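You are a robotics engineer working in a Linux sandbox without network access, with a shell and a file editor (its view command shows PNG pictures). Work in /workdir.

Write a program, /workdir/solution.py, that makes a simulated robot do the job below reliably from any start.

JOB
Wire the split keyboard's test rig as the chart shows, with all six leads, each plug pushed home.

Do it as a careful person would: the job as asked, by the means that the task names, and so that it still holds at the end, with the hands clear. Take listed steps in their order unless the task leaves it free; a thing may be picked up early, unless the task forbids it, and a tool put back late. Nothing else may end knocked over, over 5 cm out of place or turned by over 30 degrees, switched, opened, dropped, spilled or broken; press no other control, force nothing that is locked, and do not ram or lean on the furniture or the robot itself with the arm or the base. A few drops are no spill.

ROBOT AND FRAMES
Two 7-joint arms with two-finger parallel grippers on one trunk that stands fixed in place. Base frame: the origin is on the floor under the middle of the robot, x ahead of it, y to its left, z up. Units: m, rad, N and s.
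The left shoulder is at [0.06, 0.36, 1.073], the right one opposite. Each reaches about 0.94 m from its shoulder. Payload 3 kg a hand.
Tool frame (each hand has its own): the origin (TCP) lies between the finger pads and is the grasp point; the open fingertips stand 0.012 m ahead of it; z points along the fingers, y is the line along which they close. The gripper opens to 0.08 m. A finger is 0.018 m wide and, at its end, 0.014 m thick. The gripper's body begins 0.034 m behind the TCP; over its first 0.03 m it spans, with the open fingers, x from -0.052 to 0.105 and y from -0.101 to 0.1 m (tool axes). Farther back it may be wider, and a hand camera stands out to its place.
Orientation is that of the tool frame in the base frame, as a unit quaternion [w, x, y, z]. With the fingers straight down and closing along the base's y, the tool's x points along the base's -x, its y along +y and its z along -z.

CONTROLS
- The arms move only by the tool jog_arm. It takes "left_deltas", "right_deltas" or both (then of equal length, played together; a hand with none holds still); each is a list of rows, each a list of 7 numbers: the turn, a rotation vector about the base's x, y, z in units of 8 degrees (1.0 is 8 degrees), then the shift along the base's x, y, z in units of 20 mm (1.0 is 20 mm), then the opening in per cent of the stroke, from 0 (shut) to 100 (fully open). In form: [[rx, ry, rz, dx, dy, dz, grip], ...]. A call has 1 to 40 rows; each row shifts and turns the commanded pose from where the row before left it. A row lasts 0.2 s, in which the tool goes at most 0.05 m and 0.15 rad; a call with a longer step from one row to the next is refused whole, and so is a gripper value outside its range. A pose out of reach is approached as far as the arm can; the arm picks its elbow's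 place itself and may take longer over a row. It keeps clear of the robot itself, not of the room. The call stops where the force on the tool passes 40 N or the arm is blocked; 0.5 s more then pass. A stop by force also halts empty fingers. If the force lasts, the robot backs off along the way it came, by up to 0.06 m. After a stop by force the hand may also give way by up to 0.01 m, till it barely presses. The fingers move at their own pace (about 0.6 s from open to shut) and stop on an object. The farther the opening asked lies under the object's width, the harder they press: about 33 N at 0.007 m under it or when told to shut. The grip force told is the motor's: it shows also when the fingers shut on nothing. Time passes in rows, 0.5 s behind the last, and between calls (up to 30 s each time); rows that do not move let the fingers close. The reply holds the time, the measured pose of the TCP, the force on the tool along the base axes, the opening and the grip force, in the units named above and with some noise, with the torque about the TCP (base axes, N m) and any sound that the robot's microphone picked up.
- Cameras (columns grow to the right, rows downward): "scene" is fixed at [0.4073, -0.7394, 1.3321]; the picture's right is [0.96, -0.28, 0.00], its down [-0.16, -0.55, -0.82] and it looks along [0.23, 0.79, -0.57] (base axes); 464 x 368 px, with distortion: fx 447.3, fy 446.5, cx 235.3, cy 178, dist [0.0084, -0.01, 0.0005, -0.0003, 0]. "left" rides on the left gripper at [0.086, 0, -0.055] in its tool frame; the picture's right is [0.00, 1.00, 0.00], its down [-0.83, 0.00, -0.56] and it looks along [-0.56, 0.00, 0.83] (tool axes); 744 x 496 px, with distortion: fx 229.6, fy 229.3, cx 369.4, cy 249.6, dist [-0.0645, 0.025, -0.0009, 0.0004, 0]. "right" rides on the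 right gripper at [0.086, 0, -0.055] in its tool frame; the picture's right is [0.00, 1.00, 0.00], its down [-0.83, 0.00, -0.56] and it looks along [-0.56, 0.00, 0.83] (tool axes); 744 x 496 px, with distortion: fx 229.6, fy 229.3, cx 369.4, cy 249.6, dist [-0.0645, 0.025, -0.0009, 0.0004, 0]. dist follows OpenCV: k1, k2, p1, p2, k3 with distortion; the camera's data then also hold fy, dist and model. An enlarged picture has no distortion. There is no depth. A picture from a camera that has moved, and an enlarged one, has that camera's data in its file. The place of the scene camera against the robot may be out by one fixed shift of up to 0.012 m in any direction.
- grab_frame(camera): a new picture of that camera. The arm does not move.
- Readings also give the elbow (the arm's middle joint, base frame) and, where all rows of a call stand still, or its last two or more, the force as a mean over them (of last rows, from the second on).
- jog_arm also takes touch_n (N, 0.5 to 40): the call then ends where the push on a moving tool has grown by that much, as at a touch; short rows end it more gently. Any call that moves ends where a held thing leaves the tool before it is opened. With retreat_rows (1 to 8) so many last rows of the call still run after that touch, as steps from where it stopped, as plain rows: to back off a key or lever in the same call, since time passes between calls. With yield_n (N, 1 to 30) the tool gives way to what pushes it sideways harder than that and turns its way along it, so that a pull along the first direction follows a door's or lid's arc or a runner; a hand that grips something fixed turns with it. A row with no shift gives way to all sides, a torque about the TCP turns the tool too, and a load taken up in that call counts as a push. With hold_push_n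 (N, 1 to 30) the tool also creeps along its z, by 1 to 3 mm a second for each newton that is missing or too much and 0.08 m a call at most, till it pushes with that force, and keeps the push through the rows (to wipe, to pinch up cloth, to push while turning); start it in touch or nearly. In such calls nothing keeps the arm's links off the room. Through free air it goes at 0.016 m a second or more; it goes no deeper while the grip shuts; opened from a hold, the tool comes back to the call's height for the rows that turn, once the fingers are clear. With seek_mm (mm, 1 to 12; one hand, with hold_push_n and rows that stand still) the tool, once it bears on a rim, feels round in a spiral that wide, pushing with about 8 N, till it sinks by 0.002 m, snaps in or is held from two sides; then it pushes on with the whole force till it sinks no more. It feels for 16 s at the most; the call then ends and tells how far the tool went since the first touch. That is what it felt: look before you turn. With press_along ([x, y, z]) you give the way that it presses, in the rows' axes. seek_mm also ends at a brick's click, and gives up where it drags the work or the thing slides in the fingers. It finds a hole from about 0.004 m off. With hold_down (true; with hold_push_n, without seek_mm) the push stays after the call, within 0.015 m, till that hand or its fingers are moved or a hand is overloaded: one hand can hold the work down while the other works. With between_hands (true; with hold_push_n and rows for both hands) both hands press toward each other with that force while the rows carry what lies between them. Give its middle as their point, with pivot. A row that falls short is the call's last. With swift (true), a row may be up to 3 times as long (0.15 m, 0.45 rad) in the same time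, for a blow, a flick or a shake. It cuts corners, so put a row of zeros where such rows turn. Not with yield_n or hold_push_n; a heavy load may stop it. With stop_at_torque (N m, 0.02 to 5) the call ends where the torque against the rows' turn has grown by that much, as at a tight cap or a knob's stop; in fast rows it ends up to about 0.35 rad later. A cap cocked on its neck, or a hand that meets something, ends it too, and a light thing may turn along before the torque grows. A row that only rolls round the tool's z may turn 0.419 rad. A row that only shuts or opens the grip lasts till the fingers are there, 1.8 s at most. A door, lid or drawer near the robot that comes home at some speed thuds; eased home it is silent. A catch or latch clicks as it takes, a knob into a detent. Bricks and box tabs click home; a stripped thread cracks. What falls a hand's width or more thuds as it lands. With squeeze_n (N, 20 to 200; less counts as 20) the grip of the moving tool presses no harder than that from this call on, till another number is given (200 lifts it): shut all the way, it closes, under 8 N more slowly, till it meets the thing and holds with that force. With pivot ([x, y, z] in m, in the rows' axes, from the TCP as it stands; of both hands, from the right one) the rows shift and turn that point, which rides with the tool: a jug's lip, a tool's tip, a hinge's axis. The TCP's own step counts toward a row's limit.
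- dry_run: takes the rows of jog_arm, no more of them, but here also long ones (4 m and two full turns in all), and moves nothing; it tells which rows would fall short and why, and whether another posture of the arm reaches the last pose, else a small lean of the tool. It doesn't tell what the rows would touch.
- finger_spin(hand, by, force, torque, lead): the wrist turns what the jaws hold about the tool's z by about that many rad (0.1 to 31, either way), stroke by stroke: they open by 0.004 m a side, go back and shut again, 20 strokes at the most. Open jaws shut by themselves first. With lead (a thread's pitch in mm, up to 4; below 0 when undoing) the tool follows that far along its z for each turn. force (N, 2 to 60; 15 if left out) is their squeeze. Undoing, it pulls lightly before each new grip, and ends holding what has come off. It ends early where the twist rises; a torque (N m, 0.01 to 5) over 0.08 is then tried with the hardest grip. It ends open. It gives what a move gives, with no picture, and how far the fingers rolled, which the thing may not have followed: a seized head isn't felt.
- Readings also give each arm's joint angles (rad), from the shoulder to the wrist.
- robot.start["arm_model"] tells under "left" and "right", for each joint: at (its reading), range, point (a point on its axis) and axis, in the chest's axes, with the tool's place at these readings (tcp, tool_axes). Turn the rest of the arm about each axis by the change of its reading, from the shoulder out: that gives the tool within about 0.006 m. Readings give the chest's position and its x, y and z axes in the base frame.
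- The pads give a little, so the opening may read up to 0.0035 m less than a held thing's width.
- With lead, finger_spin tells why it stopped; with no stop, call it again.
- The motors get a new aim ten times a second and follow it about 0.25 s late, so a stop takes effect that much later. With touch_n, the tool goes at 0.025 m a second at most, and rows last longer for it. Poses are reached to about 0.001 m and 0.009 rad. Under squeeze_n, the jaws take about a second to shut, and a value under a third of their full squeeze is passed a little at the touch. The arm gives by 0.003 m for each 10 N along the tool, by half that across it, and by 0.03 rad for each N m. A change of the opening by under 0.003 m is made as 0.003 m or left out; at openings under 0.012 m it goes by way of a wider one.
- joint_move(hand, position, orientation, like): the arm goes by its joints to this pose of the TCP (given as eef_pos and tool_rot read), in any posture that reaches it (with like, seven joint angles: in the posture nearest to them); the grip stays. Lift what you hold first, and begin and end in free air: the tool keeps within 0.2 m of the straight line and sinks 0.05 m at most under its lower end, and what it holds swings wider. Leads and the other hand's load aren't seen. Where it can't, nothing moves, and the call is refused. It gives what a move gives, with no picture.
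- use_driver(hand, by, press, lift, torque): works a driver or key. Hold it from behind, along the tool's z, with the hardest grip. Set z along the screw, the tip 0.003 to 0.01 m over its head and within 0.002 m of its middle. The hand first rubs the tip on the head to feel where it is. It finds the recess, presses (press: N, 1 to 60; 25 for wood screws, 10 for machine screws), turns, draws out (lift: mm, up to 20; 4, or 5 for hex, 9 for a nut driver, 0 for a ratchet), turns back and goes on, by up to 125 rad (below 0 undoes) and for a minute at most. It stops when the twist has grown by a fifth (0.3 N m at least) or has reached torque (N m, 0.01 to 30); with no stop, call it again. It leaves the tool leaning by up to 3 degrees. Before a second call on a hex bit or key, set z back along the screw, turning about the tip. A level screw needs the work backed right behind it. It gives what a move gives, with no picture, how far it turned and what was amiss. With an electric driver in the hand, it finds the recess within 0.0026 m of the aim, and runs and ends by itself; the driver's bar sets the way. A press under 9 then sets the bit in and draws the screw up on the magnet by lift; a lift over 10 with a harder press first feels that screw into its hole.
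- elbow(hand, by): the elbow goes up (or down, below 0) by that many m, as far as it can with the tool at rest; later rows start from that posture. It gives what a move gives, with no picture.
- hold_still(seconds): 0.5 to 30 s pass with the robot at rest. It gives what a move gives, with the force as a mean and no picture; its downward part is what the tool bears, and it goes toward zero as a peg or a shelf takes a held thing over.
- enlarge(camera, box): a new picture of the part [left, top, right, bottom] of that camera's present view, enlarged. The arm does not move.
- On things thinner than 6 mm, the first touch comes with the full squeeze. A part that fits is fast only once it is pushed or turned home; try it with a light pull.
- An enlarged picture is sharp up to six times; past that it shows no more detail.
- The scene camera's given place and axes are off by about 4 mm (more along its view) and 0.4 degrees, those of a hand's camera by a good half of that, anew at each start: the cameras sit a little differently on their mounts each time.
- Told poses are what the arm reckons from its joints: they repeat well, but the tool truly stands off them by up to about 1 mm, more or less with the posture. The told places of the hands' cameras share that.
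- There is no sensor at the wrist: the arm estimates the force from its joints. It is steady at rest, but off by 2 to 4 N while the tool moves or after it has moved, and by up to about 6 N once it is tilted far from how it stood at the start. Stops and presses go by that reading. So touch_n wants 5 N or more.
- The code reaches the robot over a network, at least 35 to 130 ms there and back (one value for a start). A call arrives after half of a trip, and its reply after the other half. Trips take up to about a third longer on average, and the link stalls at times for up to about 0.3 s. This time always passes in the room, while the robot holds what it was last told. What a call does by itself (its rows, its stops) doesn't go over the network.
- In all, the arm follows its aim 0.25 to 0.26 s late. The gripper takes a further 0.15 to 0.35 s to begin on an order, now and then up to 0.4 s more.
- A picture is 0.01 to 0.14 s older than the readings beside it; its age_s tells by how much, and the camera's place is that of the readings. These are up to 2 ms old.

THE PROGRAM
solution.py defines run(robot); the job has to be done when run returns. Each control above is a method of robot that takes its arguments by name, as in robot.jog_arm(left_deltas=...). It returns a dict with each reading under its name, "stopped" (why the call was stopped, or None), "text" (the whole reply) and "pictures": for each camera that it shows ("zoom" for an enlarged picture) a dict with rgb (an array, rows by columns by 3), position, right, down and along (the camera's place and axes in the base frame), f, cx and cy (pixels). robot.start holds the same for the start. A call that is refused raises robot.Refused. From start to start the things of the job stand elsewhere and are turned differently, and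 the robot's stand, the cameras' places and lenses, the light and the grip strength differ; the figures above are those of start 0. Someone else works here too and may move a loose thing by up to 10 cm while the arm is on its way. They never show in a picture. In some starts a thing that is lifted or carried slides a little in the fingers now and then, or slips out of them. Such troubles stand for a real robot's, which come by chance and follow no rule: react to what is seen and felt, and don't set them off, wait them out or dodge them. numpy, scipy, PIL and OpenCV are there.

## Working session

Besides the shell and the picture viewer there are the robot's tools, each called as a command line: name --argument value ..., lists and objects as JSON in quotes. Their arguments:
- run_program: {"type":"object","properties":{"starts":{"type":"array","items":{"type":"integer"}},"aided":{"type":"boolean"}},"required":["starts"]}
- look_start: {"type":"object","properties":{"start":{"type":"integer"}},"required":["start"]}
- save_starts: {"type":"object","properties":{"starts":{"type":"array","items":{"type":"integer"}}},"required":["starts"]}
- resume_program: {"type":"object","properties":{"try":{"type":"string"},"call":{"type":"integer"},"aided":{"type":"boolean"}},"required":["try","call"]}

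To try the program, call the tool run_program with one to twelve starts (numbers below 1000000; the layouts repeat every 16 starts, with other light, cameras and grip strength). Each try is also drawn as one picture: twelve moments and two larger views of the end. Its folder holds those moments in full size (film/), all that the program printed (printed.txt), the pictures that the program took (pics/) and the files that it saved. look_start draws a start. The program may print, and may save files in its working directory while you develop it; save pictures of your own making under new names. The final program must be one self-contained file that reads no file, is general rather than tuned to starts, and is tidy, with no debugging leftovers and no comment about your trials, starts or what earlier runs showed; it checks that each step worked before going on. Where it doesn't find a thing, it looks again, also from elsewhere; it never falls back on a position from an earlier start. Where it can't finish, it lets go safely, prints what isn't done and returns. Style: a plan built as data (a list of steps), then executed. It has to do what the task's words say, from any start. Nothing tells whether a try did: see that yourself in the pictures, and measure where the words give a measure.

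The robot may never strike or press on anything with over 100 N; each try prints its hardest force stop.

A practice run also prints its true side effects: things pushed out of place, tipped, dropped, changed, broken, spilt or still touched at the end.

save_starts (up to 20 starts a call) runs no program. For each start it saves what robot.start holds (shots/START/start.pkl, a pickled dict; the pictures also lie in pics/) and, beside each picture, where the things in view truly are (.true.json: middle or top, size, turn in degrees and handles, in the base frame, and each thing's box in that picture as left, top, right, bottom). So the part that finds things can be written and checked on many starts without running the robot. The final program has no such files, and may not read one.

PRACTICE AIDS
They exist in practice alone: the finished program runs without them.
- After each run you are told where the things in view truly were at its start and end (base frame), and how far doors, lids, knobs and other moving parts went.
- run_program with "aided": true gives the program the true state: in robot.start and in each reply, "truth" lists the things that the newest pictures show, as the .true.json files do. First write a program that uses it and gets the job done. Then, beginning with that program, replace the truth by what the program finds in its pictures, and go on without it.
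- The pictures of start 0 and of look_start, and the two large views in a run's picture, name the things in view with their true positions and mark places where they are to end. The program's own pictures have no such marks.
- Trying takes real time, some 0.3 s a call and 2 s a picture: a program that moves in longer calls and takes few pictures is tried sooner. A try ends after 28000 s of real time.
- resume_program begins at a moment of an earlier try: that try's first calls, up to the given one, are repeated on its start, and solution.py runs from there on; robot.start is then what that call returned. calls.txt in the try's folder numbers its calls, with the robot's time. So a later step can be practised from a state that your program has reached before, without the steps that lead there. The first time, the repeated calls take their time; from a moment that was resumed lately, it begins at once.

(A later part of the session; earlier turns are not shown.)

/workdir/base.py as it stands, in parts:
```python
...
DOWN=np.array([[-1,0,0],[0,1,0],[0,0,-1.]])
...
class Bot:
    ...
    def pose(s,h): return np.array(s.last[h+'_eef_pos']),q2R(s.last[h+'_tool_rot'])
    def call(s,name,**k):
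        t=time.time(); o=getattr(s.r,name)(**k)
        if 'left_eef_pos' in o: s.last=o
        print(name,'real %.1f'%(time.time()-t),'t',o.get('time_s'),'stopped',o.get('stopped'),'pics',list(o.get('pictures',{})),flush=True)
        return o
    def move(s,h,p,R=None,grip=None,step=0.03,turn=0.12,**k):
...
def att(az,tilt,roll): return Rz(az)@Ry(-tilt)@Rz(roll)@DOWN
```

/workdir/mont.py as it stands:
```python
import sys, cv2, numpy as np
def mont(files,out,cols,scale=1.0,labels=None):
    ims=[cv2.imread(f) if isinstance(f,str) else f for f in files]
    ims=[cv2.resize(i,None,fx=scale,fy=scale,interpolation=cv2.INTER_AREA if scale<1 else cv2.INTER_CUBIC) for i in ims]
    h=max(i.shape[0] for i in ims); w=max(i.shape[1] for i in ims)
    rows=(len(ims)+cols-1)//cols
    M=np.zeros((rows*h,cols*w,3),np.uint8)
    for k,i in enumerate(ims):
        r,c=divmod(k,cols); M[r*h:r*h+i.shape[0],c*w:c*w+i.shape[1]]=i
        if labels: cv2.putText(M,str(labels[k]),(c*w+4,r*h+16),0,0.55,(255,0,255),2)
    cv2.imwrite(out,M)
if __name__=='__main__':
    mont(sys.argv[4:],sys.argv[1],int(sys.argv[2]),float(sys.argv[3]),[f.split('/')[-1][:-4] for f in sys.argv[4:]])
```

```bash
cd /workdir; P=runs/005_start0/pics; ls $P/*.png | xargs -n1 basename | tr '\n' ' '; python3 mont.py view/a.png 4 0.66 $(ls $P/*.png | grep -v 000_ | head -20); grep -v '^right\|^chest\|elbow\|^enlarge\|^grab\|allow a turn\|tool_rot' runs/005_start0/printed.txt | cut -c1-230 | head -60
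```

```text
000_left.png 000_right.png 000_scene.png 002_left.png 010_zoom.png 012_left.png 013_zoom.png 015_zoom.png 020_zoom.png 021_left.png 024_left.png 032_zoom.png 034_left.png 035_zoom.png 037_zoom.png 042_zoom.png 043_left.png 046_left.png 053_zoom.png 055_left.png 056_zoom.png 058_zoom.png 063_zoom.png 064_left.png 067_left.png joint_move real 1.9 t 1.9 stopped None pics []
  jm [ 0.38  0.66  0.1   1.7  -0.23  0.65  0.63] [0.393, 0.658, 0.086, 1.693, -0.216, 0.651, 0.614] [0.6937, 0.047, 0.8704] chest axes: [[1.0, -0.0001, 0.0001], [0.0001, 1.0, 0.0001], [-0.0001, -0.0001, 1.0]]
{'name': 'red plug', 'centre': [0.674, 0.047, 0.746], 'size': [0.012, 0.012, 0.046], 'yaw': -89.0, 'tilt': 90, 'foot_top_z': [0.739, 0.753]}
jog_arm real 1.4 t 3.4 stopped None pics []
  at [0.6704 0.0468 0.7795] err [ 0.4 -0.1 -0.5] 0.38 F [2.3, -1.7, 2.5] gap 0.0269 q [0.815, 0.819, -0.394, 1.901, -0.501, 0.019, 1.121]
jog_arm real 1.3 t 4.3 stopped None pics []
  at [0.6699 0.0471 0.756 ] err [-0.1  0.2  0. ] 0.28 F [1.1, -1.3, 2.6] gap 0.0269 q [0.826, 0.88, -0.407, 1.874, -0.489, -0.009, 1.136]
jog_arm real 1.7 t 5.5 stopped None pics []
0.0109 [0.6698, 0.0472, 0.756]
jog_arm real 4.4 t 6.8 stopped None pics []
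  at [0.6806 0.047  0.8507] err [0.6 0.1 0.7] 0.1 F [1.1, -0.6, 1.2] gap 0.0109 q [0.442, 0.644, 0.035, 1.805, -0.314, 0.478, 0.745]
joint_move real 13.0 t 11.0 stopped None pics []
  jm [ 0.03  0.73  0.52  1.71 -0.73  0.74 -1.75] [0.023, 0.73, 0.531, 1.712, -0.738, 0.74, -1.747] [0.6795, 0.047, 0.8602] chest axes: [[1.0, 0.0, 0.0], [0.0, 1.0, 0.0], [0.0, 0.0, 1.0]]
joint_move real 7.5 t 13.2 stopped None pics []
  jm [ 0.56  0.95 -0.05  1.35 -1.83  0.45 -0.96] [0.565, 0.955, -0.059, 1.346, -1.827, 0.445, -0.962] [0.7735, -0.0366, 0.8471] chest axes: [[1.0, -0.0001, 0.0], [0.0001, 1.0, 0.0], [0.0, 0.0, 1.0]]
jog_arm real 3.4 t 14.3 stopped None pics []
  at [ 0.773  -0.0362  0.8094] err [-0.4  0.   0.4] 0.23 F [-0.4, -0.8, 4.6] gap 0.0109 q [0.571, 1.037, -0.065, 1.292, -1.876, 0.445, -0.892]
jog_arm real 11.3 t 18.0 stopped stopped in row 3 (left hand): it sank and bears again, or is held from two sides; the commanded pose is now the measured one pics []
of: [2.793, -3.491]
the left tool went since the first touch: [-0.0002, -0.0002, -0.0077]
heard: snap
stopped in row 3 (left hand): it sank and bears again, or is held from two sides; the commanded pose is now the measured one sunk -0.009800000000000031 [-0.17, -0.62, 12.91]
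jog_arm real 2.4 t 19.0 stopped None pics []
jog_arm real 1.4 t 20.3 stopped None pics []
  at [ 0.7117 -0.0363  0.8516] err [-0.3 -0.3 -0.5] 0.19 F [1.1, -0.7, 4.5] gap 0.0259 q [0.665, 0.798, -0.094, 1.606, -1.965, 0.525, -0.738]
REAL 60.974032163619995
joint_move real 3.6 t 23.5 stopped None pics []
  jm [ 0.32  0.61  0.1   1.78 -0.22  0.6   0.57] [0.312, 0.614, 0.108, 1.777, -0.227, 0.6, 0.579] [0.6951, 0.0884, 0.8698] chest axes: [[1.0, 0.0001, -0.0001], [-0.0001, 1.0, 0.0001], [0.0001, -0.0001, 1.0]]
{'name': 'red plug', 'centre': [0.705, 0.097, 0.746], 'size': [0.012, 0.012, 0.046], 'yaw': -19.0, 'tilt': 90, 'foot_top_z': [0.738, 0.754]}
jog_arm real 6.1 t 26.9 stopped None pics []
  at [0.7022 0.0881 0.7873] err [-1.5 -5.1  7.3] 0.57 F [-10.6, -0.5, 17.9] gap 0.0266 q [0.806, 0.949, -0.387, 1.473, -0.258, 0.883, 1.969]
jog_arm real 2.6 t 27.8 stopped stopped in row 2 (left hand): the force on the tool passed its limit at 45 N (the readings are from after the stop); the commanded pose is now the measured one pics []
  at [0.7019 0.088  0.7868] err [-1.8 -5.2 30.8] 1.43 F [-9.4, 2.1, 7.2] gap 0.0266 q [0.82, 0.949, -0.4, 1.485, -0.265, 0.867, 1.997]
jog_arm real 3.5 t 29.0 stopped None pics []
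0.0 [0.7043, 0.0885, 0.7857]
jog_arm real 4.0 t 30.1 stopped None pics []
  at [0.7134 0.0929 0.8493] err [-0.3 -0.3 -0.7] 0.26 F [0.2, 0.2, -0.5] gap 0.0 q [0.651, 0.784, -0.264, 1.522, -0.096, 0.885, 1.758]
joint_move real 6.9 t 35.8 stopped None pics []
  jm [-0.03  0.75  0.51  1.67 -0.71  0.73 -1.85] [-0.009, 0.738, 0.476, 1.676, -0.682, 0.721, -1.868] [0.7135, 0.0933, 0.8603] stops so far: 1, the hardest at 45 N
joint_move real 3.3 t 38.8 stopped None pics []
  jm [ 0.37  0.61 -0.06  1.91 -2.39  0.5  -0.44] [0.358, 0.613, -0.047, 1.911, -2.393, 0.501, -0.445] [0.7142, 0.1667, 0.847] stops so far: 1, the hardest at 45 N
jog_arm real 1.2 t 39.9 stopped None pics []
  at [0.7149 0.1652 0.8088] err [ 0.3 -1.1 -0.2] 0.38 F [0.1, -2.4, 3.7] gap 0.0 q [0.354, 0.698, -0.033, 1.876, -2.426, 0.552, -0.403]
jog_arm real 50.2 t 56.3 stopped stopped in row 3 (left hand): the force on the tool passed its limit at 40 N (the readings are from after the stop); the commanded pose is now the measured one pics []
: [0.001, -0.0068, -0.0008]
stops so far: 2, the hardest at 45 N
stopped in row 3 (left hand): the force on the tool passed its limit at 40 N (the readings are from after the stop); the commanded pose is now the measured one sunk -0.034600000000000075 [2.04, -1.51, 10.67]
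jog_arm real 4.1 t 57.5 stopped None pics []
jog_arm real 2.6 t 58.8 stopped None pics []
  at [0.6549 0.1533 0.8277] err [-0.  -0.1 -0.1] 0.16 F [2.2, -1.3, 5.3] gap 0.0259 q [0.403, 0.548, -0.016, 2.093, -2.395, 0.621, -0.384]
REAL 160.13816022872925
joint_move real 3.7 t 62.5 stopped None pics []
  jm [ 0.59  0.79  0.1   1.46 -0.25  0.78  0.83] [0.593, 0.789, 0.101, 1.454, -0.26, 0.782, 0.84] [0.6529, -0.0965, 0.8702] stops so far: 2, the hardest at 45 N
{'name': 'white plug', 'centre': [0.633, -0.096, 0.744], 'size': [0.016, 0.009, 0.045], 'yaw': -98.0, 'tilt': 90, 'foot_top_z': [0.74, 0.749]}
jog_arm real 1.3 t 63.9 stopped None pics []
  at [ 0.6287 -0.0952  0.7808] err [0.2 0.2 0.8] 0.47 F [1.2, -1.5, 3.0] gap 0.0259 q [0.876, 0.874, -0.253, 1.703, -0.6, 0.169, 1.182]
jog_arm real 0.8 t 64.7 stopped None pics []
  at [ 0.6284 -0.0959  0.7557] err [-0.1 -0.5 -0.3] 0.18 F [0.8, -1.7, 2.0] gap 0.0259 q [0.887, 0.937, -0.267, 1.669, -0.597, 0.147, 1.201]
jog_arm real 1.3 t 65.8 stopped None pics []
0.015 [0.6283, -0.0954, 0.7553]
```

View /workdir/view/a.png

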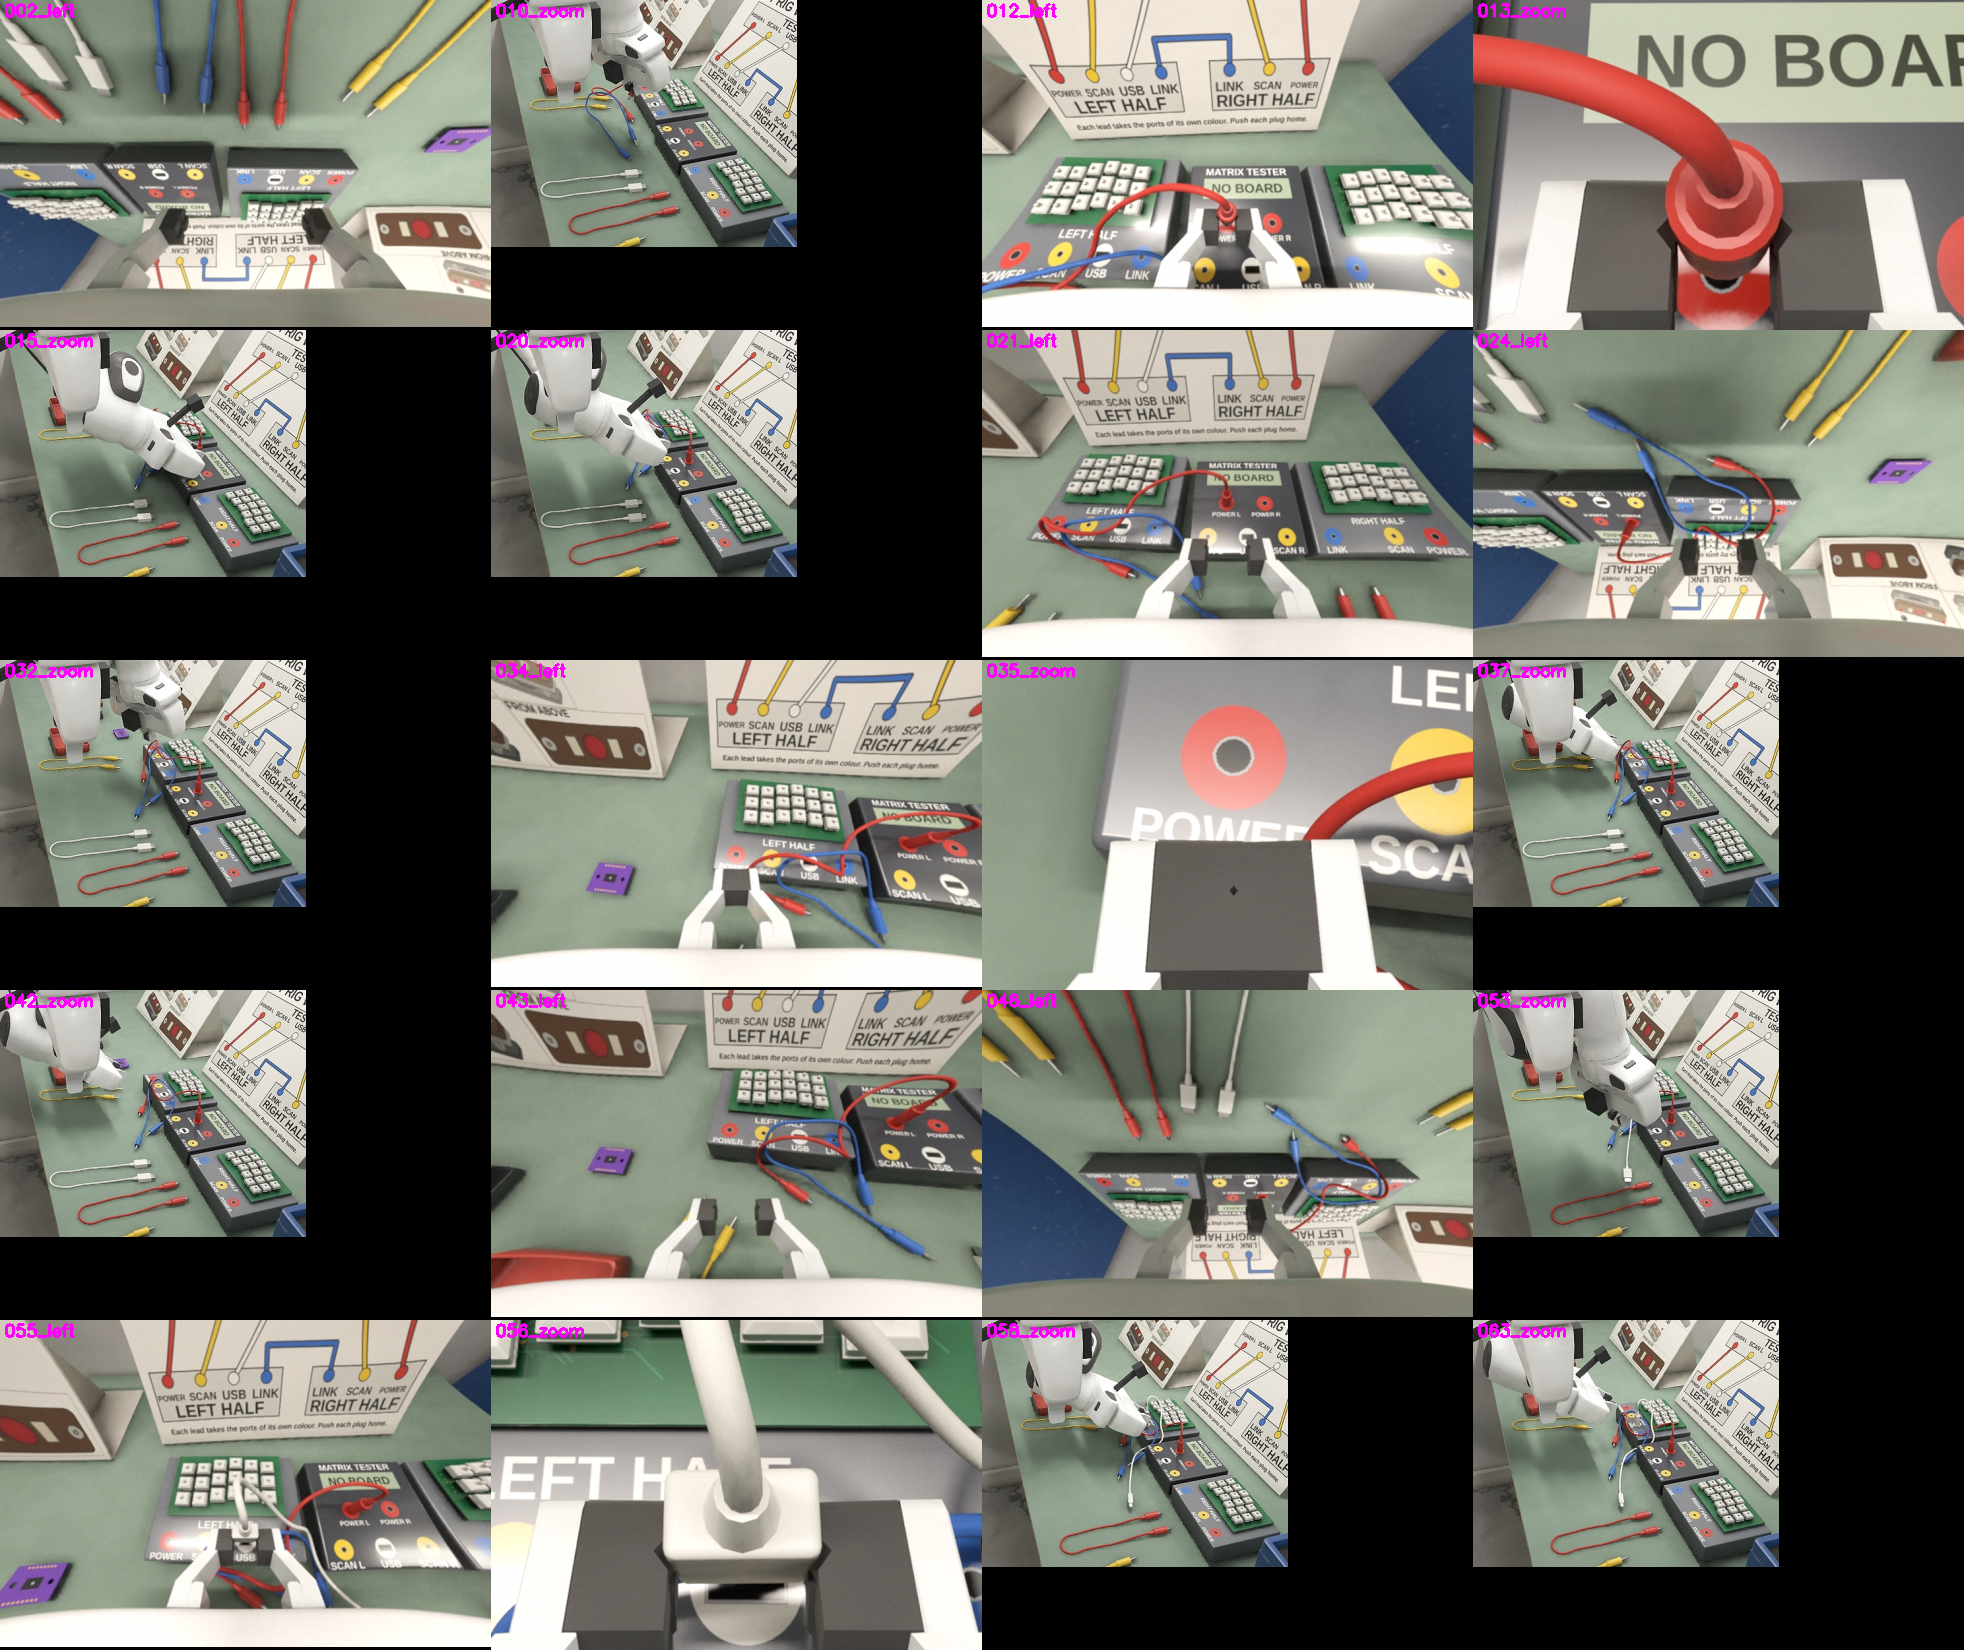

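```bash
cd /workdir; cat base.py > solution.py; cat >> solution.py <<'E'
import json
def run(robot):
    b=Bot(robot)
    tr=robot.start['truth']; tr=tr['things'] if isinstance(tr,dict) else tr
    C=np.mean([t['centre'] for t in tr if 'plug' in t['name']],axis=0)
    cx,cy=C[0],C[1]-0.04
    log=[]
    def shot(h):
        o=b.call('grab_frame',camera=h); p=o['pictures'][h]
        log.append(dict(h=h,pic=p,pos=b.last[h+'_eef_pos'],rot=b.last[h+'_tool_rot'],truth=o.get('truth')))
    for h,sg in (('left',1),('right',-1)):
        p=b.pose(h)[0]; b.move(h,[0.5,cy+sg*0.2,max(p[2],1.05)],DOWN)
    for h,sg in (('left',1),('right',-1)):
        b.move(h,[cx-0.04,cy+sg*0.17,0.93],att(0,0,0)); shot(h)
        b.move(h,[cx-0.06,cy+sg*0.03,0.90],att(0,-10,0)); shot(h)
        b.move(h,[cx+0.03,cy+sg*0.10,0.88],att(0,10,0)); shot(h)
        b.move(h,[cx+0.03,cy+sg*0.08,0.90],att(0,10,-60*sg)); shot(h)
        b.move(h,[cx+0.03,cy+sg*0.08,0.90],att(0,10,50*sg)); shot(h)
        b.move(h,[cx+0.05,cy+sg*0.08,0.92],att(0,30,0)); shot(h)
        b.move(h,[0.5,cy+sg*0.22,1.05],DOWN)
    pickle.dump(log,open('survey.pkl','wb'))
E
```

```text
(no output)
```

run_program --starts '[16,17,18,19,20,22,24,25,28,29,30,31]' --aided true

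```text
start 16: the program ran to its end; ended at 38 s after 28 calls; force stops 0; side effects: none; picture: runs/006_start16/film.png
truly, at the start (base frame, m): yellow scan lead middle [0.548, 0.215, 0.743]; yellow plug middle [0.659, 0.203, 0.745], turned -116.0 degrees; yellow plug middle [0.64, 0.165, 0.745], turned -116.0 degrees; red power lead middle [0.57, 0.063, 0.744]; red plug middle [0.675, 0.088, 0.746], turned -87.0 degrees; red plug middle [0.674, 0.047, 0.746], turned -89.0 degrees; blue link lead middle [0.543, 0.015, 0.743]; blue plug middle [0.652, 0.008, 0.745], turned -105.0 degrees; blue plug middle [0.641, -0.033, 0.745], turned -105.0 degrees; white usb lead middle [0.527, -0.102, 0.742]; white plug middle [0.633, -0.096, 0.744], turned -98.0 degrees; white plug middle [0.627, -0.138, 0.744], turned -98.0 degrees; red power lead middle [0.561, -0.196, 0.743]; red plug middle [0.665, -0.174, 0.746], turned -89.0 degrees; red plug middle [0.666, -0.216, 0.746], turned -89.0 degrees; yellow scan lead middle [0.476, -0.297, 0.742]
truly, at the end (base frame, m): yellow scan lead middle [0.548, 0.215, 0.743]; yellow plug middle [0.659, 0.203, 0.745], turned -116.0 degrees; yellow plug middle [0.64, 0.165, 0.745], turned -116.0 degrees; red power lead middle [0.57, 0.063, 0.744]; red plug middle [0.675, 0.088, 0.746], turned -87.0 degrees; red plug middle [0.674, 0.047, 0.746], turned -89.0 degrees; blue link lead middle [0.543, 0.015, 0.743]; blue plug middle [0.652, 0.008, 0.745], turned -105.0 degrees; blue plug middle [0.641, -0.033, 0.745], turned -105.0 degrees; white usb lead middle [0.527, -0.102, 0.742]; white plug middle [0.633, -0.096, 0.744], turned -98.0 degrees; white plug middle [0.627, -0.138, 0.744], turned -98.0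 degrees; red power lead middle [0.561, -0.196, 0.743]; red plug middle [0.665, -0.174, 0.746], turned -89.0 degrees; red plug middle [0.666, -0.216, 0.746], turned -89.0 degrees; yellow scan lead middle [0.476, -0.297, 0.742]
jog_arm real 3.5 t 10.6 stopped None pics []
  at [0.6841 0.026  0.8993] err [ 0.9  0.6 -0.7] 0.43 F [-0.6, 0.1, -1.5] gap 0.08 q [0.276, 0.625, 0.26, 1.689, -0.358, 0.71, -0.318]
grab_frame real 2.9 t None stopped None pics ['left']
jog_arm real 5.1 t 14.7 stopped None pics []
  at [0.6818 0.0258 0.8996] err [-1.4  0.4 -0.4] 0.27 F [-2.0, 0.7, -1.6] gap 0.08 q [0.593, 0.606, -0.099, 1.702, -0.049, 0.684, 1.429]
grab_frame real 2.4 t None stopped None pics ['left']
jog_arm real 3.1 t 17.0 stopped None pics []
  at [0.7035 0.0251 0.9197] err [ 0.3 -0.3 -0.3] 0.47 F [-2.2, 0.0, -0.9] gap 0.08 q [0.627, 0.567, -0.162, 1.824, -0.49, 0.337, 0.935]
grab_frame real 3.3 t None stopped None pics ['left']
jog_arm real 3.5 t 19.6 stopped None pics []
  at [0.5001 0.1655 1.05  ] err [0.1 0.1 0. ] 0.71 F [0.1, -0.6, -1.0] gap 0.08 q [0.421, -0.18, -0.003, 2.334, -0.005, 0.977, 0.419]
jog_arm real 2.0 t 21.4 stopped None pics []
  at [ 0.6135 -0.2237  0.9301] err [0.3 0.9 0.1] 0.11 F [0.1, 1.2, -1.4] gap 0.08 q [0.122, 0.251, 0.122, 2.135, -0.045, 0.759, 0.274]
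grab_frame real 1.4 t None stopped None pics ['right']
jog_arm real 2.2 t 23.9 stopped None pics []
  at [ 0.5931 -0.0857  0.9001] err [-0.1 -1.1  0.1] 0.29 F [-0.1, -0.7, -0.5] gap 0.08 q [0.271, 0.449, 0.202, 1.894, -0.017, 0.96, 0.469]
grab_frame real 2.0 t None stopped None pics ['right']
jog_arm real 2.4 t 26.2 stopped None pics []
  at [ 0.6822 -0.1536  0.88  ] err [-1.  1.  0.] 0.23 F [0.0, -1.0, -1.0] gap 0.08 q [0.243, 0.504, 0.084, 1.939, -0.173, 0.539, 0.454]
grab_frame real 1.6 t None stopped None pics ['right']
jog_arm real 2.8 t 28.7 stopped None pics []
  at [ 0.6835 -0.1351  0.9003] err [ 0.3 -0.5  0.3] 0.18 F [-1.3, -1.8, -2.9] gap 0.08 q [0.087, 0.504, 0.283, 1.895, -0.33, 0.621, -0.468]
grab_frame real 1.7 t None stopped None pics ['right']
jog_arm real 4.0 t 32.6 stopped None pics []
  at [ 0.6836 -0.1352  0.9002] err [ 0.4 -0.6  0.2] 0.55 F [-1.2, -1.8, -0.2] gap 0.08 q [0.426, 0.485, -0.077, 1.906, -0.044, 0.59, 1.276]
grab_frame real 2.0 t None stopped None pics ['right']
jog_arm real 2.8 t 34.9 stopped None pics []
  at [ 0.7037 -0.134   0.9197] err [ 0.5  0.6 -0.3] 0.49 F [-2.6, -0.8, -0.3] gap 0.08 q [0.476, 0.461, -0.175, 2.023, -0.531, 0.188, 0.833]
grab_frame real 1.3 t None stopped None pics ['right']
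jog_arm real 2.8 t 37.5 stopped None pics []
  at [ 0.4998 -0.2748  1.0501] err [-0.2 -0.2  0.1] 0.2 F [-1.5, -1.2, -3.0] gap 0.08 q [0.204, -0.276, -0.01, 2.429, -0.007, 0.986, 0.194]

start 17: the program ran to its end; ended at 37 s after 28 calls; force stops 0; side effects: none; picture: runs/006_start17/film.png
truly, at the start (base frame, m): yellow scan lead middle [0.616, 0.353, 0.743]; yellow plug middle [0.718, 0.391, 0.745], turned -81.0 degrees; yellow plug middle [0.724, 0.349, 0.745], turned -81.0 degrees; red power lead middle [0.62, 0.246, 0.744]; red plug middle [0.725, 0.272, 0.746], turned -83.0 degrees; red plug middle [0.725, 0.233, 0.746], turned -93.0 degrees; blue link lead middle [0.614, 0.191, 0.744]; blue plug middle [0.717, 0.157, 0.745], turned -116.0 degrees; blue plug middle [0.697, 0.122, 0.745], turned -124.0 degrees; white usb lead middle [0.567, 0.025, 0.742]; white plug middle [0.663, 0.071, 0.744], turned -75.0 degrees; white plug middle [0.674, 0.031, 0.744], turned -75.0 degrees; red power lead middle [0.571, -0.04, 0.743]; red plug middle [0.677, -0.025, 0.746], turned -94.0 degrees; red plug middle [0.674, -0.067, 0.746], turned -94.0 degrees; yellow scan lead middle [0.618, -0.124, 0.743]
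truly, at the end (base frame, m): yellow scan lead middle [0.616, 0.353, 0.743]; yellow plug middle [0.718, 0.391, 0.745], turned -81.0 degrees; yellow plug middle [0.724, 0.349, 0.745], turned -81.0 degrees; red power lead middle [0.62, 0.246, 0.744]; red plug middle [0.725, 0.272, 0.746], turned -83.0 degrees; red plug middle [0.725, 0.233, 0.746], turned -93.0 degrees; blue link lead middle [0.614, 0.191, 0.744]; blue plug middle [0.717, 0.157, 0.745], turned -116.0 degrees; blue plug middle [0.697, 0.122, 0.745], turned -124.0 degrees; white usb lead middle [0.567, 0.025, 0.742]; white plug middle [0.663, 0.071, 0.744], turned -75.0 degrees; white plug middle [0.674, 0.031, 0.744], turned -75.0 degrees; red power lead middle [0.571, -0.04, 0.743]; red plug middle [0.677, -0.025, 0.746], turned -94.0 degrees; red plug middle [0.674, -0.067, 0.746], turned -94.0 degrees; yellow scan lead middle [0.618, -0.124, 0.743]
ics ['left']
jog_arm real 2.7 t 11.0 stopped None pics []
  at [0.7293 0.1943 0.8999] err [-0.1  0.9 -0.1] 0.2 F [0.8, 1.0, -0.6] gap 0.0802 q [-0.002, 0.572, 0.274, 1.784, -0.307, 0.656, -0.599]
grab_frame real 2.4 t None stopped None pics ['left']
jog_arm real 4.0 t 15.1 stopped None pics []
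  at [0.7295 0.1924 0.8997] err [ 0.1 -1.  -0.3] 0.31 F [0.4, 1.3, -0.9] gap 0.0802 q [0.339, 0.555, -0.094, 1.792, 0.0, 0.627, 1.136]
grab_frame real 1.6 t None stopped None pics ['left']
jog_arm real 2.6 t 17.3 stopped None pics []
  at [0.7495 0.1924 0.92  ] err [ 0.1 -1.   0. ] 0.46 F [0.4, 1.0, -0.7] gap 0.0802 q [0.3, 0.52, -0.089, 1.934, -0.361, 0.194, 0.578]
grab_frame real 2.4 t None stopped None pics ['left']
jog_arm real 2.9 t 20.2 stopped None pics []
  at [0.4996 0.3332 1.0494] err [-0.4 -0.2 -0.6] 0.73 F [0.9, 0.0, 0.6] gap 0.0802 q [0.045, -0.302, 0.012, 2.457, 0.01, 0.976, 0.045]
jog_arm real 3.2 t 22.3 stopped None pics []
  at [ 0.6595 -0.0574  0.9303] err [ 0.1 -0.8  0.3] 0.11 F [0.7, -1.0, 1.4] gap 0.0802 q [0.37, 0.525, 0.113, 1.702, -0.07, 0.92, 0.51]
grab_frame real 2.3 t None stopped None pics ['right']
jog_arm real 2.9 t 24.0 stopped None pics []
  at [0.6399 0.0838 0.8996] err [ 0.5  0.4 -0.4] 0.44 F [1.6, -0.3, 0.2] gap 0.0802 q [0.52, 0.862, 0.168, 1.189, -0.028, 1.237, 0.654]
grab_frame real 1.9 t None stopped None pics ['right']
jog_arm real 2.0 t 25.6 stopped None pics []
  at [0.7287 0.0134 0.8799] err [-0.7  0.  -0.1] 0.42 F [0.7, 0.7, 0.2] gap 0.0802 q [0.483, 0.824, 0.052, 1.367, -0.169, 0.81, 0.618]
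grab_frame real 2.5 t None stopped None pics ['right']
jog_arm real 3.4 t 28.1 stopped None pics []
  at [0.7302 0.0335 0.8996] err [ 0.8  0.1 -0.4] 0.34 F [-0.3, 0.3, 1.0] gap 0.0802 q [0.379, 0.852, 0.236, 1.286, -0.339, 0.888, -0.332]
grab_frame real 3.1 t None stopped None pics ['right']
jog_arm real 4.5 t 32.1 stopped None pics []
  at [0.7297 0.0336 0.8996] err [ 0.3  0.2 -0.4] 0.57 F [0.4, -0.5, 0.8] gap 0.0802 q [0.621, 0.838, -0.105, 1.295, -0.012, 0.864, 1.443]
grab_frame real 2.4 t None stopped None pics ['right']
jog_arm real 3.1 t 34.4 stopped None pics []
  at [0.7494 0.0335 0.9208] err [-0.   0.1  0.8] 0.45 F [0.5, -0.5, 1.1] gap 0.0802 q [0.646, 0.757, -0.14, 1.494, -0.396, 0.469, 0.874]
grab_frame real 3.0 t None stopped None pics ['right']
jog_arm real 3.9 t 37.2 stopped None pics []
  at [ 0.5001 -0.1063  1.0488] err [ 0.1  0.3 -1.2] 0.46 F [1.7, 0.9, 0.2] gap 0.0802 q [0.496, -0.096, 0.028, 2.244, 0.0, 0.988, 0.524]

start 18: the program ran to its end; ended at 35 s after 28 calls; force stops 0; side effects: none; picture: runs/006_start18/film.png
truly, at the start (base frame, m): yellow scan lead middle [0.58, 0.218, 0.743]; yellow plug middle [0.686, 0.242, 0.745], turned -88.0 degrees; yellow plug middle [0.687, 0.2, 0.745], turned -88.0 degrees; red power lead middle [0.599, 0.111, 0.743]; red plug middle [0.703, 0.138, 0.746], turned -87.0 degrees; red plug middle [0.705, 0.096, 0.746], turned -87.0 degrees; blue link lead middle [0.597, 0.046, 0.743]; blue plug middle [0.704, 0.065, 0.745], turned -91.0 degrees; blue plug middle [0.703, 0.023, 0.745], turned -91.0 degrees; white usb lead middle [0.613, -0.085, 0.745]; white plug middle [0.705, -0.034, 0.744], turned -72.0 degrees; white plug middle [0.718, -0.075, 0.744], turned -72.0 degrees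; red power lead middle [0.519, -0.074, 0.742]; red plug middle [0.625, -0.062, 0.746], turned -95.0 degrees; red plug middle [0.621, -0.103, 0.746], turned -95.0 degrees; yellow scan lead middle [0.557, -0.216, 0.743]
truly, at the end (base frame, m): yellow scan lead middle [0.58, 0.218, 0.743]; yellow plug middle [0.686, 0.242, 0.745], turned -88.0 degrees; yellow plug middle [0.687, 0.2, 0.745], turned -88.0 degrees; red power lead middle [0.599, 0.111, 0.743]; red plug middle [0.703, 0.138, 0.746], turned -87.0 degrees; red plug middle [0.705, 0.096, 0.746], turned -87.0 degrees; blue link lead middle [0.597, 0.046, 0.743]; blue plug middle [0.704, 0.065, 0.745], turned -91.0 degrees; blue plug middle [0.703, 0.023, 0.745], turned -91.0 degrees; white usb lead middle [0.613, -0.085, 0.745]; white plug middle [0.705, -0.034, 0.744], turned -72.0 degrees; white plug middle [0.718, -0.075, 0.744], turned -72.0 degrees; red power lead middle [0.519, -0.074, 0.742]; red plug middle [0.625, -0.062, 0.746], turned -95.0 degrees; red plug middle [0.621, -0.103, 0.746], turned -95.0 degrees; yellow scan lead middle [0.557, -0.216, 0.743]
eal 2.4 t 9.5 stopped None pics []
  at [0.7162 0.0884 0.9005] err [ 0.5 -0.6  0.5] 0.32 F [-1.5, 1.1, 1.9] gap 0.0799 q [0.213, 0.623, 0.216, 1.684, -0.295, 0.7, -0.459]
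grab_frame real 1.8 t None stopped None pics ['left']
jog_arm real 4.6 t 13.5 stopped None pics []
  at [0.7162 0.0884 0.9002] err [ 0.5 -0.6  0.2] 0.27 F [0.3, 0.3, 0.8] gap 0.0799 q [0.529, 0.618, -0.145, 1.686, 0.021, 0.684, 1.279]
grab_frame real 2.7 t None stopped None pics ['left']
jog_arm real 3.1 t 15.7 stopped None pics []
  at [0.7357 0.0897 0.9203] err [-0.   0.7  0.3] 0.33 F [0.1, 0.3, 0.1] gap 0.0799 q [0.534, 0.571, -0.175, 1.84, -0.38, 0.276, 0.747]
grab_frame real 1.8 t None stopped None pics ['left']
jog_arm real 2.5 t 18.6 stopped None pics []
  at [0.4997 0.2288 1.0491] err [-0.3 -0.2 -0.9] 0.46 F [1.6, -1.7, -0.4] gap 0.0799 q [0.349, -0.244, -0.058, 2.402, -0.019, 0.976, 0.304]
jog_arm real 3.7 t 20.6 stopped None pics []
  at [ 0.6447 -0.1611  0.929 ] err [-1.  -0.1 -1. ] 0.11 F [1.1, 1.3, 1.9] gap 0.0799 q [0.187, 0.377, 0.15, 1.944, -0.075, 0.826, 0.377]
grab_frame real 2.6 t None stopped None pics ['right']
jog_arm real 2.0 t 22.3 stopped None pics []
  at [ 0.626  -0.0205  0.9009] err [0.3 0.5 0.9] 0.24 F [3.2, 1.8, 0.9] gap 0.0799 q [0.344, 0.618, 0.213, 1.614, -0.042, 1.068, 0.548]
grab_frame real 1.9 t None stopped None pics ['right']
jog_arm real 2.3 t 23.7 stopped None pics []
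  at [ 0.7156 -0.0912  0.8801] err [-0.1 -0.2  0.1] 0.41 F [-0.4, 0.9, 0.4] gap 0.0799 q [0.312, 0.644, 0.096, 1.693, -0.194, 0.654, 0.524]
grab_frame real 3.3 t None stopped None pics ['right']
jog_arm real 3.6 t 26.1 stopped None pics []
  at [ 0.7159 -0.0719  0.8996] err [ 0.2 -0.9 -0.4] 0.51 F [-1.7, -0.1, -0.2] gap 0.0799 q [0.182, 0.649, 0.283, 1.653, -0.37, 0.719, -0.391]
grab_frame real 1.9 t None stopped None pics ['right']
jog_arm real 4.7 t 30.1 stopped None pics []
  at [ 0.7152 -0.0702  0.8991] err [-0.5  0.8 -0.9] 0.53 F [1.5, 1.9, -1.1] gap 0.0799 q [0.49, 0.634, -0.075, 1.656, -0.042, 0.696, 1.346]
grab_frame real 3.5 t None stopped None pics ['right']
jog_arm real 3.2 t 32.4 stopped None pics []
  at [ 0.7361 -0.0716  0.9203] err [ 0.4 -0.6  0.3] 0.37 F [-0.1, 1.2, 0.5] gap 0.0799 q [0.504, 0.586, -0.12, 1.799, -0.461, 0.309, 0.822]
grab_frame real 2.4 t None stopped None pics ['right']
jog_arm real 3.6 t 35.2 stopped None pics []
  at [ 0.4996 -0.2103  1.0495] err [-0.4  0.7 -0.5] 0.23 F [2.0, 0.0, -1.0] gap 0.0799 q [0.302, -0.225, 0.026, 2.381, 0.005, 0.983, 0.325]

start 19: the program ran to its end; ended at 37 s after 28 calls; force stops 0; side effects: none; picture: runs/006_start19/film.png
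truly, at the start (base frame, m): yellow scan lead middle [0.626, 0.179, 0.743]; yellow plug middle [0.737, 0.18, 0.745], turned -109.0 degrees; yellow plug middle [0.723, 0.14, 0.745], turned -109.0 degrees; red power lead middle [0.56, -0.008, 0.744]; red plug middle [0.656, 0.043, 0.746], turned -73.0 degrees; red plug middle [0.664, 0.003, 0.746], turned -78.0 degrees; blue link lead middle [0.584, -0.053, 0.743]; blue plug middle [0.691, -0.043, 0.745], turned -86.0 degrees; blue plug middle [0.689, -0.081, 0.745], turned -95.0 degrees; white usb lead middle [0.614, -0.13, 0.742]; white plug middle [0.721, -0.128, 0.744], turned -100.0 degrees; white plug middle [0.713, -0.169, 0.744], turned -100.0 degrees; red power lead middle [0.604, -0.275, 0.743]; red plug middle [0.691, -0.212, 0.746], turned -65.0 degrees; red plug middle [0.708, -0.25, 0.746], turned -65.0 degrees; yellow scan lead middle [0.594, -0.347, 0.743]
truly, at the end (base frame, m): yellow scan lead middle [0.626, 0.179, 0.743]; yellow plug middle [0.737, 0.18, 0.745], turned -109.0 degrees; yellow plug middle [0.723, 0.14, 0.745], turned -109.0 degrees; red power lead middle [0.56, -0.008, 0.744]; red plug middle [0.656, 0.043, 0.746], turned -73.0 degrees; red plug middle [0.664, 0.003, 0.746], turned -78.0 degrees; blue link lead middle [0.584, -0.053, 0.743]; blue plug middle [0.691, -0.043, 0.745], turned -86.0 degrees; blue plug middle [0.689, -0.081, 0.745], turned -95.0 degrees; white usb lead middle [0.614, -0.13, 0.742]; white plug middle [0.721, -0.128, 0.744], turned -100.0 degrees; white plug middle [0.713, -0.169, 0.744], turned -100.0 degrees; red power lead middle [0.604, -0.275, 0.743]; red plug middle [0.691, -0.212, 0.746], turned -65.0 degrees; red plug middle [0.708, -0.25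, 0.746], turned -65.0 degrees; yellow scan lead middle [0.594, -0.347, 0.743]
 10.5 stopped None pics []
  at [ 0.7291 -0.0117  0.9009] err [-0.2  0.   0.9] 0.09 F [0.9, 0.3, -0.8] gap 0.0801 q [0.346, 0.805, 0.236, 1.365, -0.335, 0.855, -0.344]
grab_frame real 2.9 t None stopped None pics ['left']
jog_arm real 4.9 t 14.4 stopped None pics []
  at [ 0.7295 -0.0122  0.8987] err [ 0.2 -0.5 -1.3] 0.42 F [0.0, -0.5, -0.1] gap 0.0801 q [0.606, 0.796, -0.112, 1.37, -0.009, 0.826, 1.417]
grab_frame real 2.9 t None stopped None pics ['left']
jog_arm real 2.5 t 16.7 stopped None pics []
  at [ 0.749  -0.0117  0.92  ] err [-0.3  0.   0. ] 0.38 F [0.0, 1.3, -1.1] gap 0.0801 q [0.625, 0.724, -0.143, 1.557, -0.396, 0.435, 0.859]
grab_frame real 2.4 t None stopped None pics ['left']
jog_arm real 3.5 t 19.8 stopped None pics []
  at [0.5007 0.1281 1.0504] err [ 0.7 -0.2  0.4] 0.47 F [0.7, 0.5, 0.0] gap 0.0801 q [0.473, -0.124, 0.014, 2.269, -0.005, 0.995, 0.485]
jog_arm real 3.0 t 21.9 stopped None pics []
  at [ 0.6599 -0.2616  0.9305] err [0.6 0.1 0.5] 0.16 F [-0.6, 0.5, -0.4] gap 0.0801 q [0.07, 0.347, 0.098, 1.984, -0.047, 0.812, 0.195]
grab_frame real 1.7 t None stopped None pics ['right']
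jog_arm real 1.8 t 23.6 stopped None pics []
  at [ 0.6387 -0.1219  0.8998] err [-0.6 -0.2 -0.2] 0.51 F [0.4, 0.1, -1.0] gap 0.0801 q [0.229, 0.525, 0.168, 1.763, -0.03, 1.025, 0.394]
grab_frame real 1.5 t None stopped None pics ['right']
jog_arm real 1.4 t 25.1 stopped None pics []
  at [ 0.7292 -0.192   0.8796] err [-0.1 -0.3 -0.4] 0.57 F [-1.4, 2.0, 0.8] gap 0.0801 q [0.178, 0.59, 0.079, 1.789, -0.134, 0.6, 0.349]
grab_frame real 2.0 t None stopped None pics ['right']
jog_arm real 3.1 t 27.8 stopped None pics []
  at [ 0.7299 -0.1718  0.9   ] err [ 0.6 -0.1  0. ] 0.32 F [1.0, 1.5, -0.8] gap 0.0801 q [0.033, 0.588, 0.274, 1.759, -0.314, 0.66, -0.567]
grab_frame real 1.7 t None stopped None pics ['right']
jog_arm real 4.1 t 32.0 stopped None pics []
  at [ 0.7298 -0.1715  0.9003] err [0.5 0.2 0.3] 0.24 F [0.5, 2.1, -0.4] gap 0.0801 q [0.365, 0.571, -0.093, 1.763, -0.005, 0.642, 1.168]
grab_frame real 2.1 t None stopped None pics ['right']
jog_arm real 2.6 t 34.3 stopped None pics []
  at [ 0.7483 -0.1713  0.9206] err [-1.   0.4  0.6] 0.51 F [-0.6, 3.3, -0.1] gap 0.0801 q [0.342, 0.529, -0.101, 1.915, -0.382, 0.206, 0.616]
grab_frame real 1.6 t None stopped None pics ['right']
jog_arm real 3.0 t 37.2 stopped None pics []
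  at [ 0.5001 -0.3121  1.0506] err [ 0.1 -0.4  0.6] 0.23 F [2.0, 1.6, -0.4] gap 0.0801 q [0.099, -0.29, 0.009, 2.442, 0.003, 0.99, 0.112]

start 20: the program ran to its end; ended at 38 s after 28 calls; force stops 0; side effects: none; picture: runs/006_start20/film.png
truly, at the start (base frame, m): yellow scan lead middle [0.531, 0.312, 0.743]; yellow plug middle [0.638, 0.289, 0.745], turned -113.0 degrees; yellow plug middle [0.621, 0.251, 0.745], turned -113.0 degrees; red power lead middle [0.509, 0.141, 0.743]; red plug middle [0.6, 0.198, 0.746], turned -70.0 degrees; red plug middle [0.614, 0.158, 0.746], turned -70.0 degrees; blue link lead middle [0.52, 0.063, 0.743]; blue plug middle [0.627, 0.104, 0.745], turned -72.0 degrees; blue plug middle [0.62, 0.068, 0.745], turned -73.0 degrees; white usb lead middle [0.511, 0.011, 0.743]; white plug middle [0.605, 0.018, 0.744], turned -105.0 degrees; white plug middle [0.621, -0.019, 0.744], turned -99.0 degrees; red power lead middle [0.529, -0.116, 0.743]; red plug middle [0.624, -0.067, 0.746], turned -74.0 degrees; red plug middle [0.635, -0.107, 0.746], turned -74.0 degrees; yellow scan lead middle [0.556, -0.177, 0.743]
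truly, at the end (base frame, m): yellow scan lead middle [0.531, 0.312, 0.743]; yellow plug middle [0.638, 0.289, 0.745], turned -113.0 degrees; yellow plug middle [0.621, 0.251, 0.745], turned -113.0 degrees; red power lead middle [0.509, 0.141, 0.743]; red plug middle [0.6, 0.198, 0.746], turned -70.0 degrees; red plug middle [0.614, 0.158, 0.746], turned -70.0 degrees; blue link lead middle [0.52, 0.063, 0.743]; blue plug middle [0.627, 0.104, 0.745], turned -72.0 degrees; blue plug middle [0.62, 0.068, 0.745], turned -73.0 degrees; white usb lead middle [0.511, 0.011, 0.743]; white plug middle [0.605, 0.018, 0.744], turned -105.0 degrees; white plug middle [0.621, -0.019, 0.744], turned -99.0 degrees; red power lead middle [0.529, -0.116, 0.743]; red plug middle [0.624, -0.067, 0.746], turned -74.0 degrees; red plug middle [0.635, -0.107, 0.746], turned -74.0 degrees; yellow scan lead middle [0.556, -0.177, 0.743]
4.3 t 12.0 stopped None pics []
  at [0.6508 0.1293 0.9013] err [ 0.3 -0.   1.3] 0.28 F [0.2, 1.3, -0.6] gap 0.0799 q [0.087, 0.431, 0.298, 2.012, -0.337, 0.578, -0.431]
grab_frame real 4.2 t None stopped None pics ['left']
jog_arm real 4.5 t 16.1 stopped None pics []
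  at [0.651  0.1289 0.8997] err [ 0.5 -0.4 -0.3] 0.37 F [0.0, 2.0, -0.4] gap 0.0799 q [0.431, 0.415, -0.052, 2.021, -0.084, 0.546, 1.332]
grab_frame real 2.6 t None stopped None pics ['left']
jog_arm real 2.4 t 18.5 stopped None pics []
  at [0.6688 0.1293 0.9192] err [-1.7 -0.  -0.8] 0.26 F [0.1, 0.5, 0.0] gap 0.0799 q [0.513, 0.393, -0.195, 2.126, -0.641, 0.169, 0.956]
grab_frame real 3.1 t None stopped None pics ['left']
jog_arm real 2.9 t 21.0 stopped None pics []
  at [0.501  0.27   1.0497] err [ 1.   0.7 -0.3] 0.62 F [0.5, 1.7, 0.4] gap 0.0799 q [0.223, -0.271, -0.023, 2.428, 0.0, 0.979, 0.204]
jog_arm real 2.0 t 22.9 stopped None pics []
  at [ 0.5804 -0.1204  0.9303] err [-0.1  0.3  0.3] 0.2 F [-0.7, 0.4, -0.6] gap 0.0799 q [0.3, 0.26, 0.133, 2.119, -0.049, 0.768, 0.468]
grab_frame real 1.6 t None stopped None pics ['right']
jog_arm real 2.0 t 24.6 stopped None pics []
  at [0.5597 0.0194 0.8994] err [-0.8  0.1 -0.6] 0.29 F [-1.3, -0.2, -1.0] gap 0.0799 q [0.436, 0.52, 0.211, 1.785, -0.005, 0.984, 0.628]
grab_frame real 2.4 t None stopped None pics ['right']
jog_arm real 1.7 t 26.4 stopped None pics []
  at [ 0.6508 -0.0513  0.8804] err [ 0.3 -0.6  0.4] 0.23 F [0.0, -0.8, -0.7] gap 0.0799 q [0.428, 0.534, 0.066, 1.88, -0.206, 0.585, 0.642]
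grab_frame real 1.8 t None stopped None pics ['right']
jog_arm real 2.6 t 28.9 stopped None pics []
  at [ 0.651  -0.0302  0.8997] err [ 0.5  0.5 -0.3] 0.17 F [-0.1, -1.3, -0.3] gap 0.0799 q [0.279, 0.543, 0.264, 1.824, -0.36, 0.668, -0.283]
grab_frame real 1.5 t None stopped None pics ['right']
jog_arm real 4.2 t 33.0 stopped None pics []
  at [ 0.6513 -0.03    0.9002] err [0.8 0.7 0.2] 0.35 F [-1.4, -0.6, 0.7] gap 0.0799 q [0.606, 0.525, -0.093, 1.834, -0.077, 0.634, 1.466]
grab_frame real 2.3 t None stopped None pics ['right']
jog_arm real 2.3 t 35.4 stopped None pics []
  at [ 0.6698 -0.0307  0.9204] err [-0.7 -0.   0.4] 0.23 F [-1.9, -1.6, -0.4] gap 0.0799 q [0.663, 0.489, -0.188, 1.951, -0.571, 0.295, 1.028]
grab_frame real 1.5 t None stopped None pics ['right']
jog_arm real 2.8 t 38.0 stopped None pics []
  at [ 0.4997 -0.1713  1.049 ] err [-0.3 -0.6 -1. ] 0.38 F [0.5, 0.8, -1.5] gap 0.0799 q [0.431, -0.182, -0.026, 2.337, 0.0, 0.984, 0.407]

start 22: the program ran to its end; ended at 34 s after 28 calls; force stops 0; side effects: none; picture: runs/006_start22/film.png
truly, at the start (base frame, m): yellow scan lead middle [0.557, 0.123, 0.743]; yellow plug middle [0.63, 0.204, 0.745], turned -54.0 degrees; yellow plug middle [0.655, 0.171, 0.745], turned -54.0 degrees; red power lead middle [0.544, 0.087, 0.743]; red plug middle [0.644, 0.124, 0.746], turned -74.0 degrees; red plug middle [0.65, 0.085, 0.746], turned -81.0 degrees; blue link lead middle [0.555, 0.005, 0.743]; blue plug middle [0.663, 0.022, 0.745], turned -92.0 degrees; blue plug middle [0.661, -0.019, 0.745], turned -92.0 degrees; white usb lead middle [0.553, -0.084, 0.742]; white plug middle [0.658, -0.066, 0.744], turned -92.0 degrees; white plug middle [0.657, -0.108, 0.744],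 turned -92.0 degrees; red power lead middle [0.572, -0.206, 0.743]; red plug middle [0.675, -0.18, 0.746], turned -87.0 degrees; red plug middle [0.678, -0.221, 0.746], turned -87.0 degrees; yellow scan lead middle [0.472, -0.326, 0.742]
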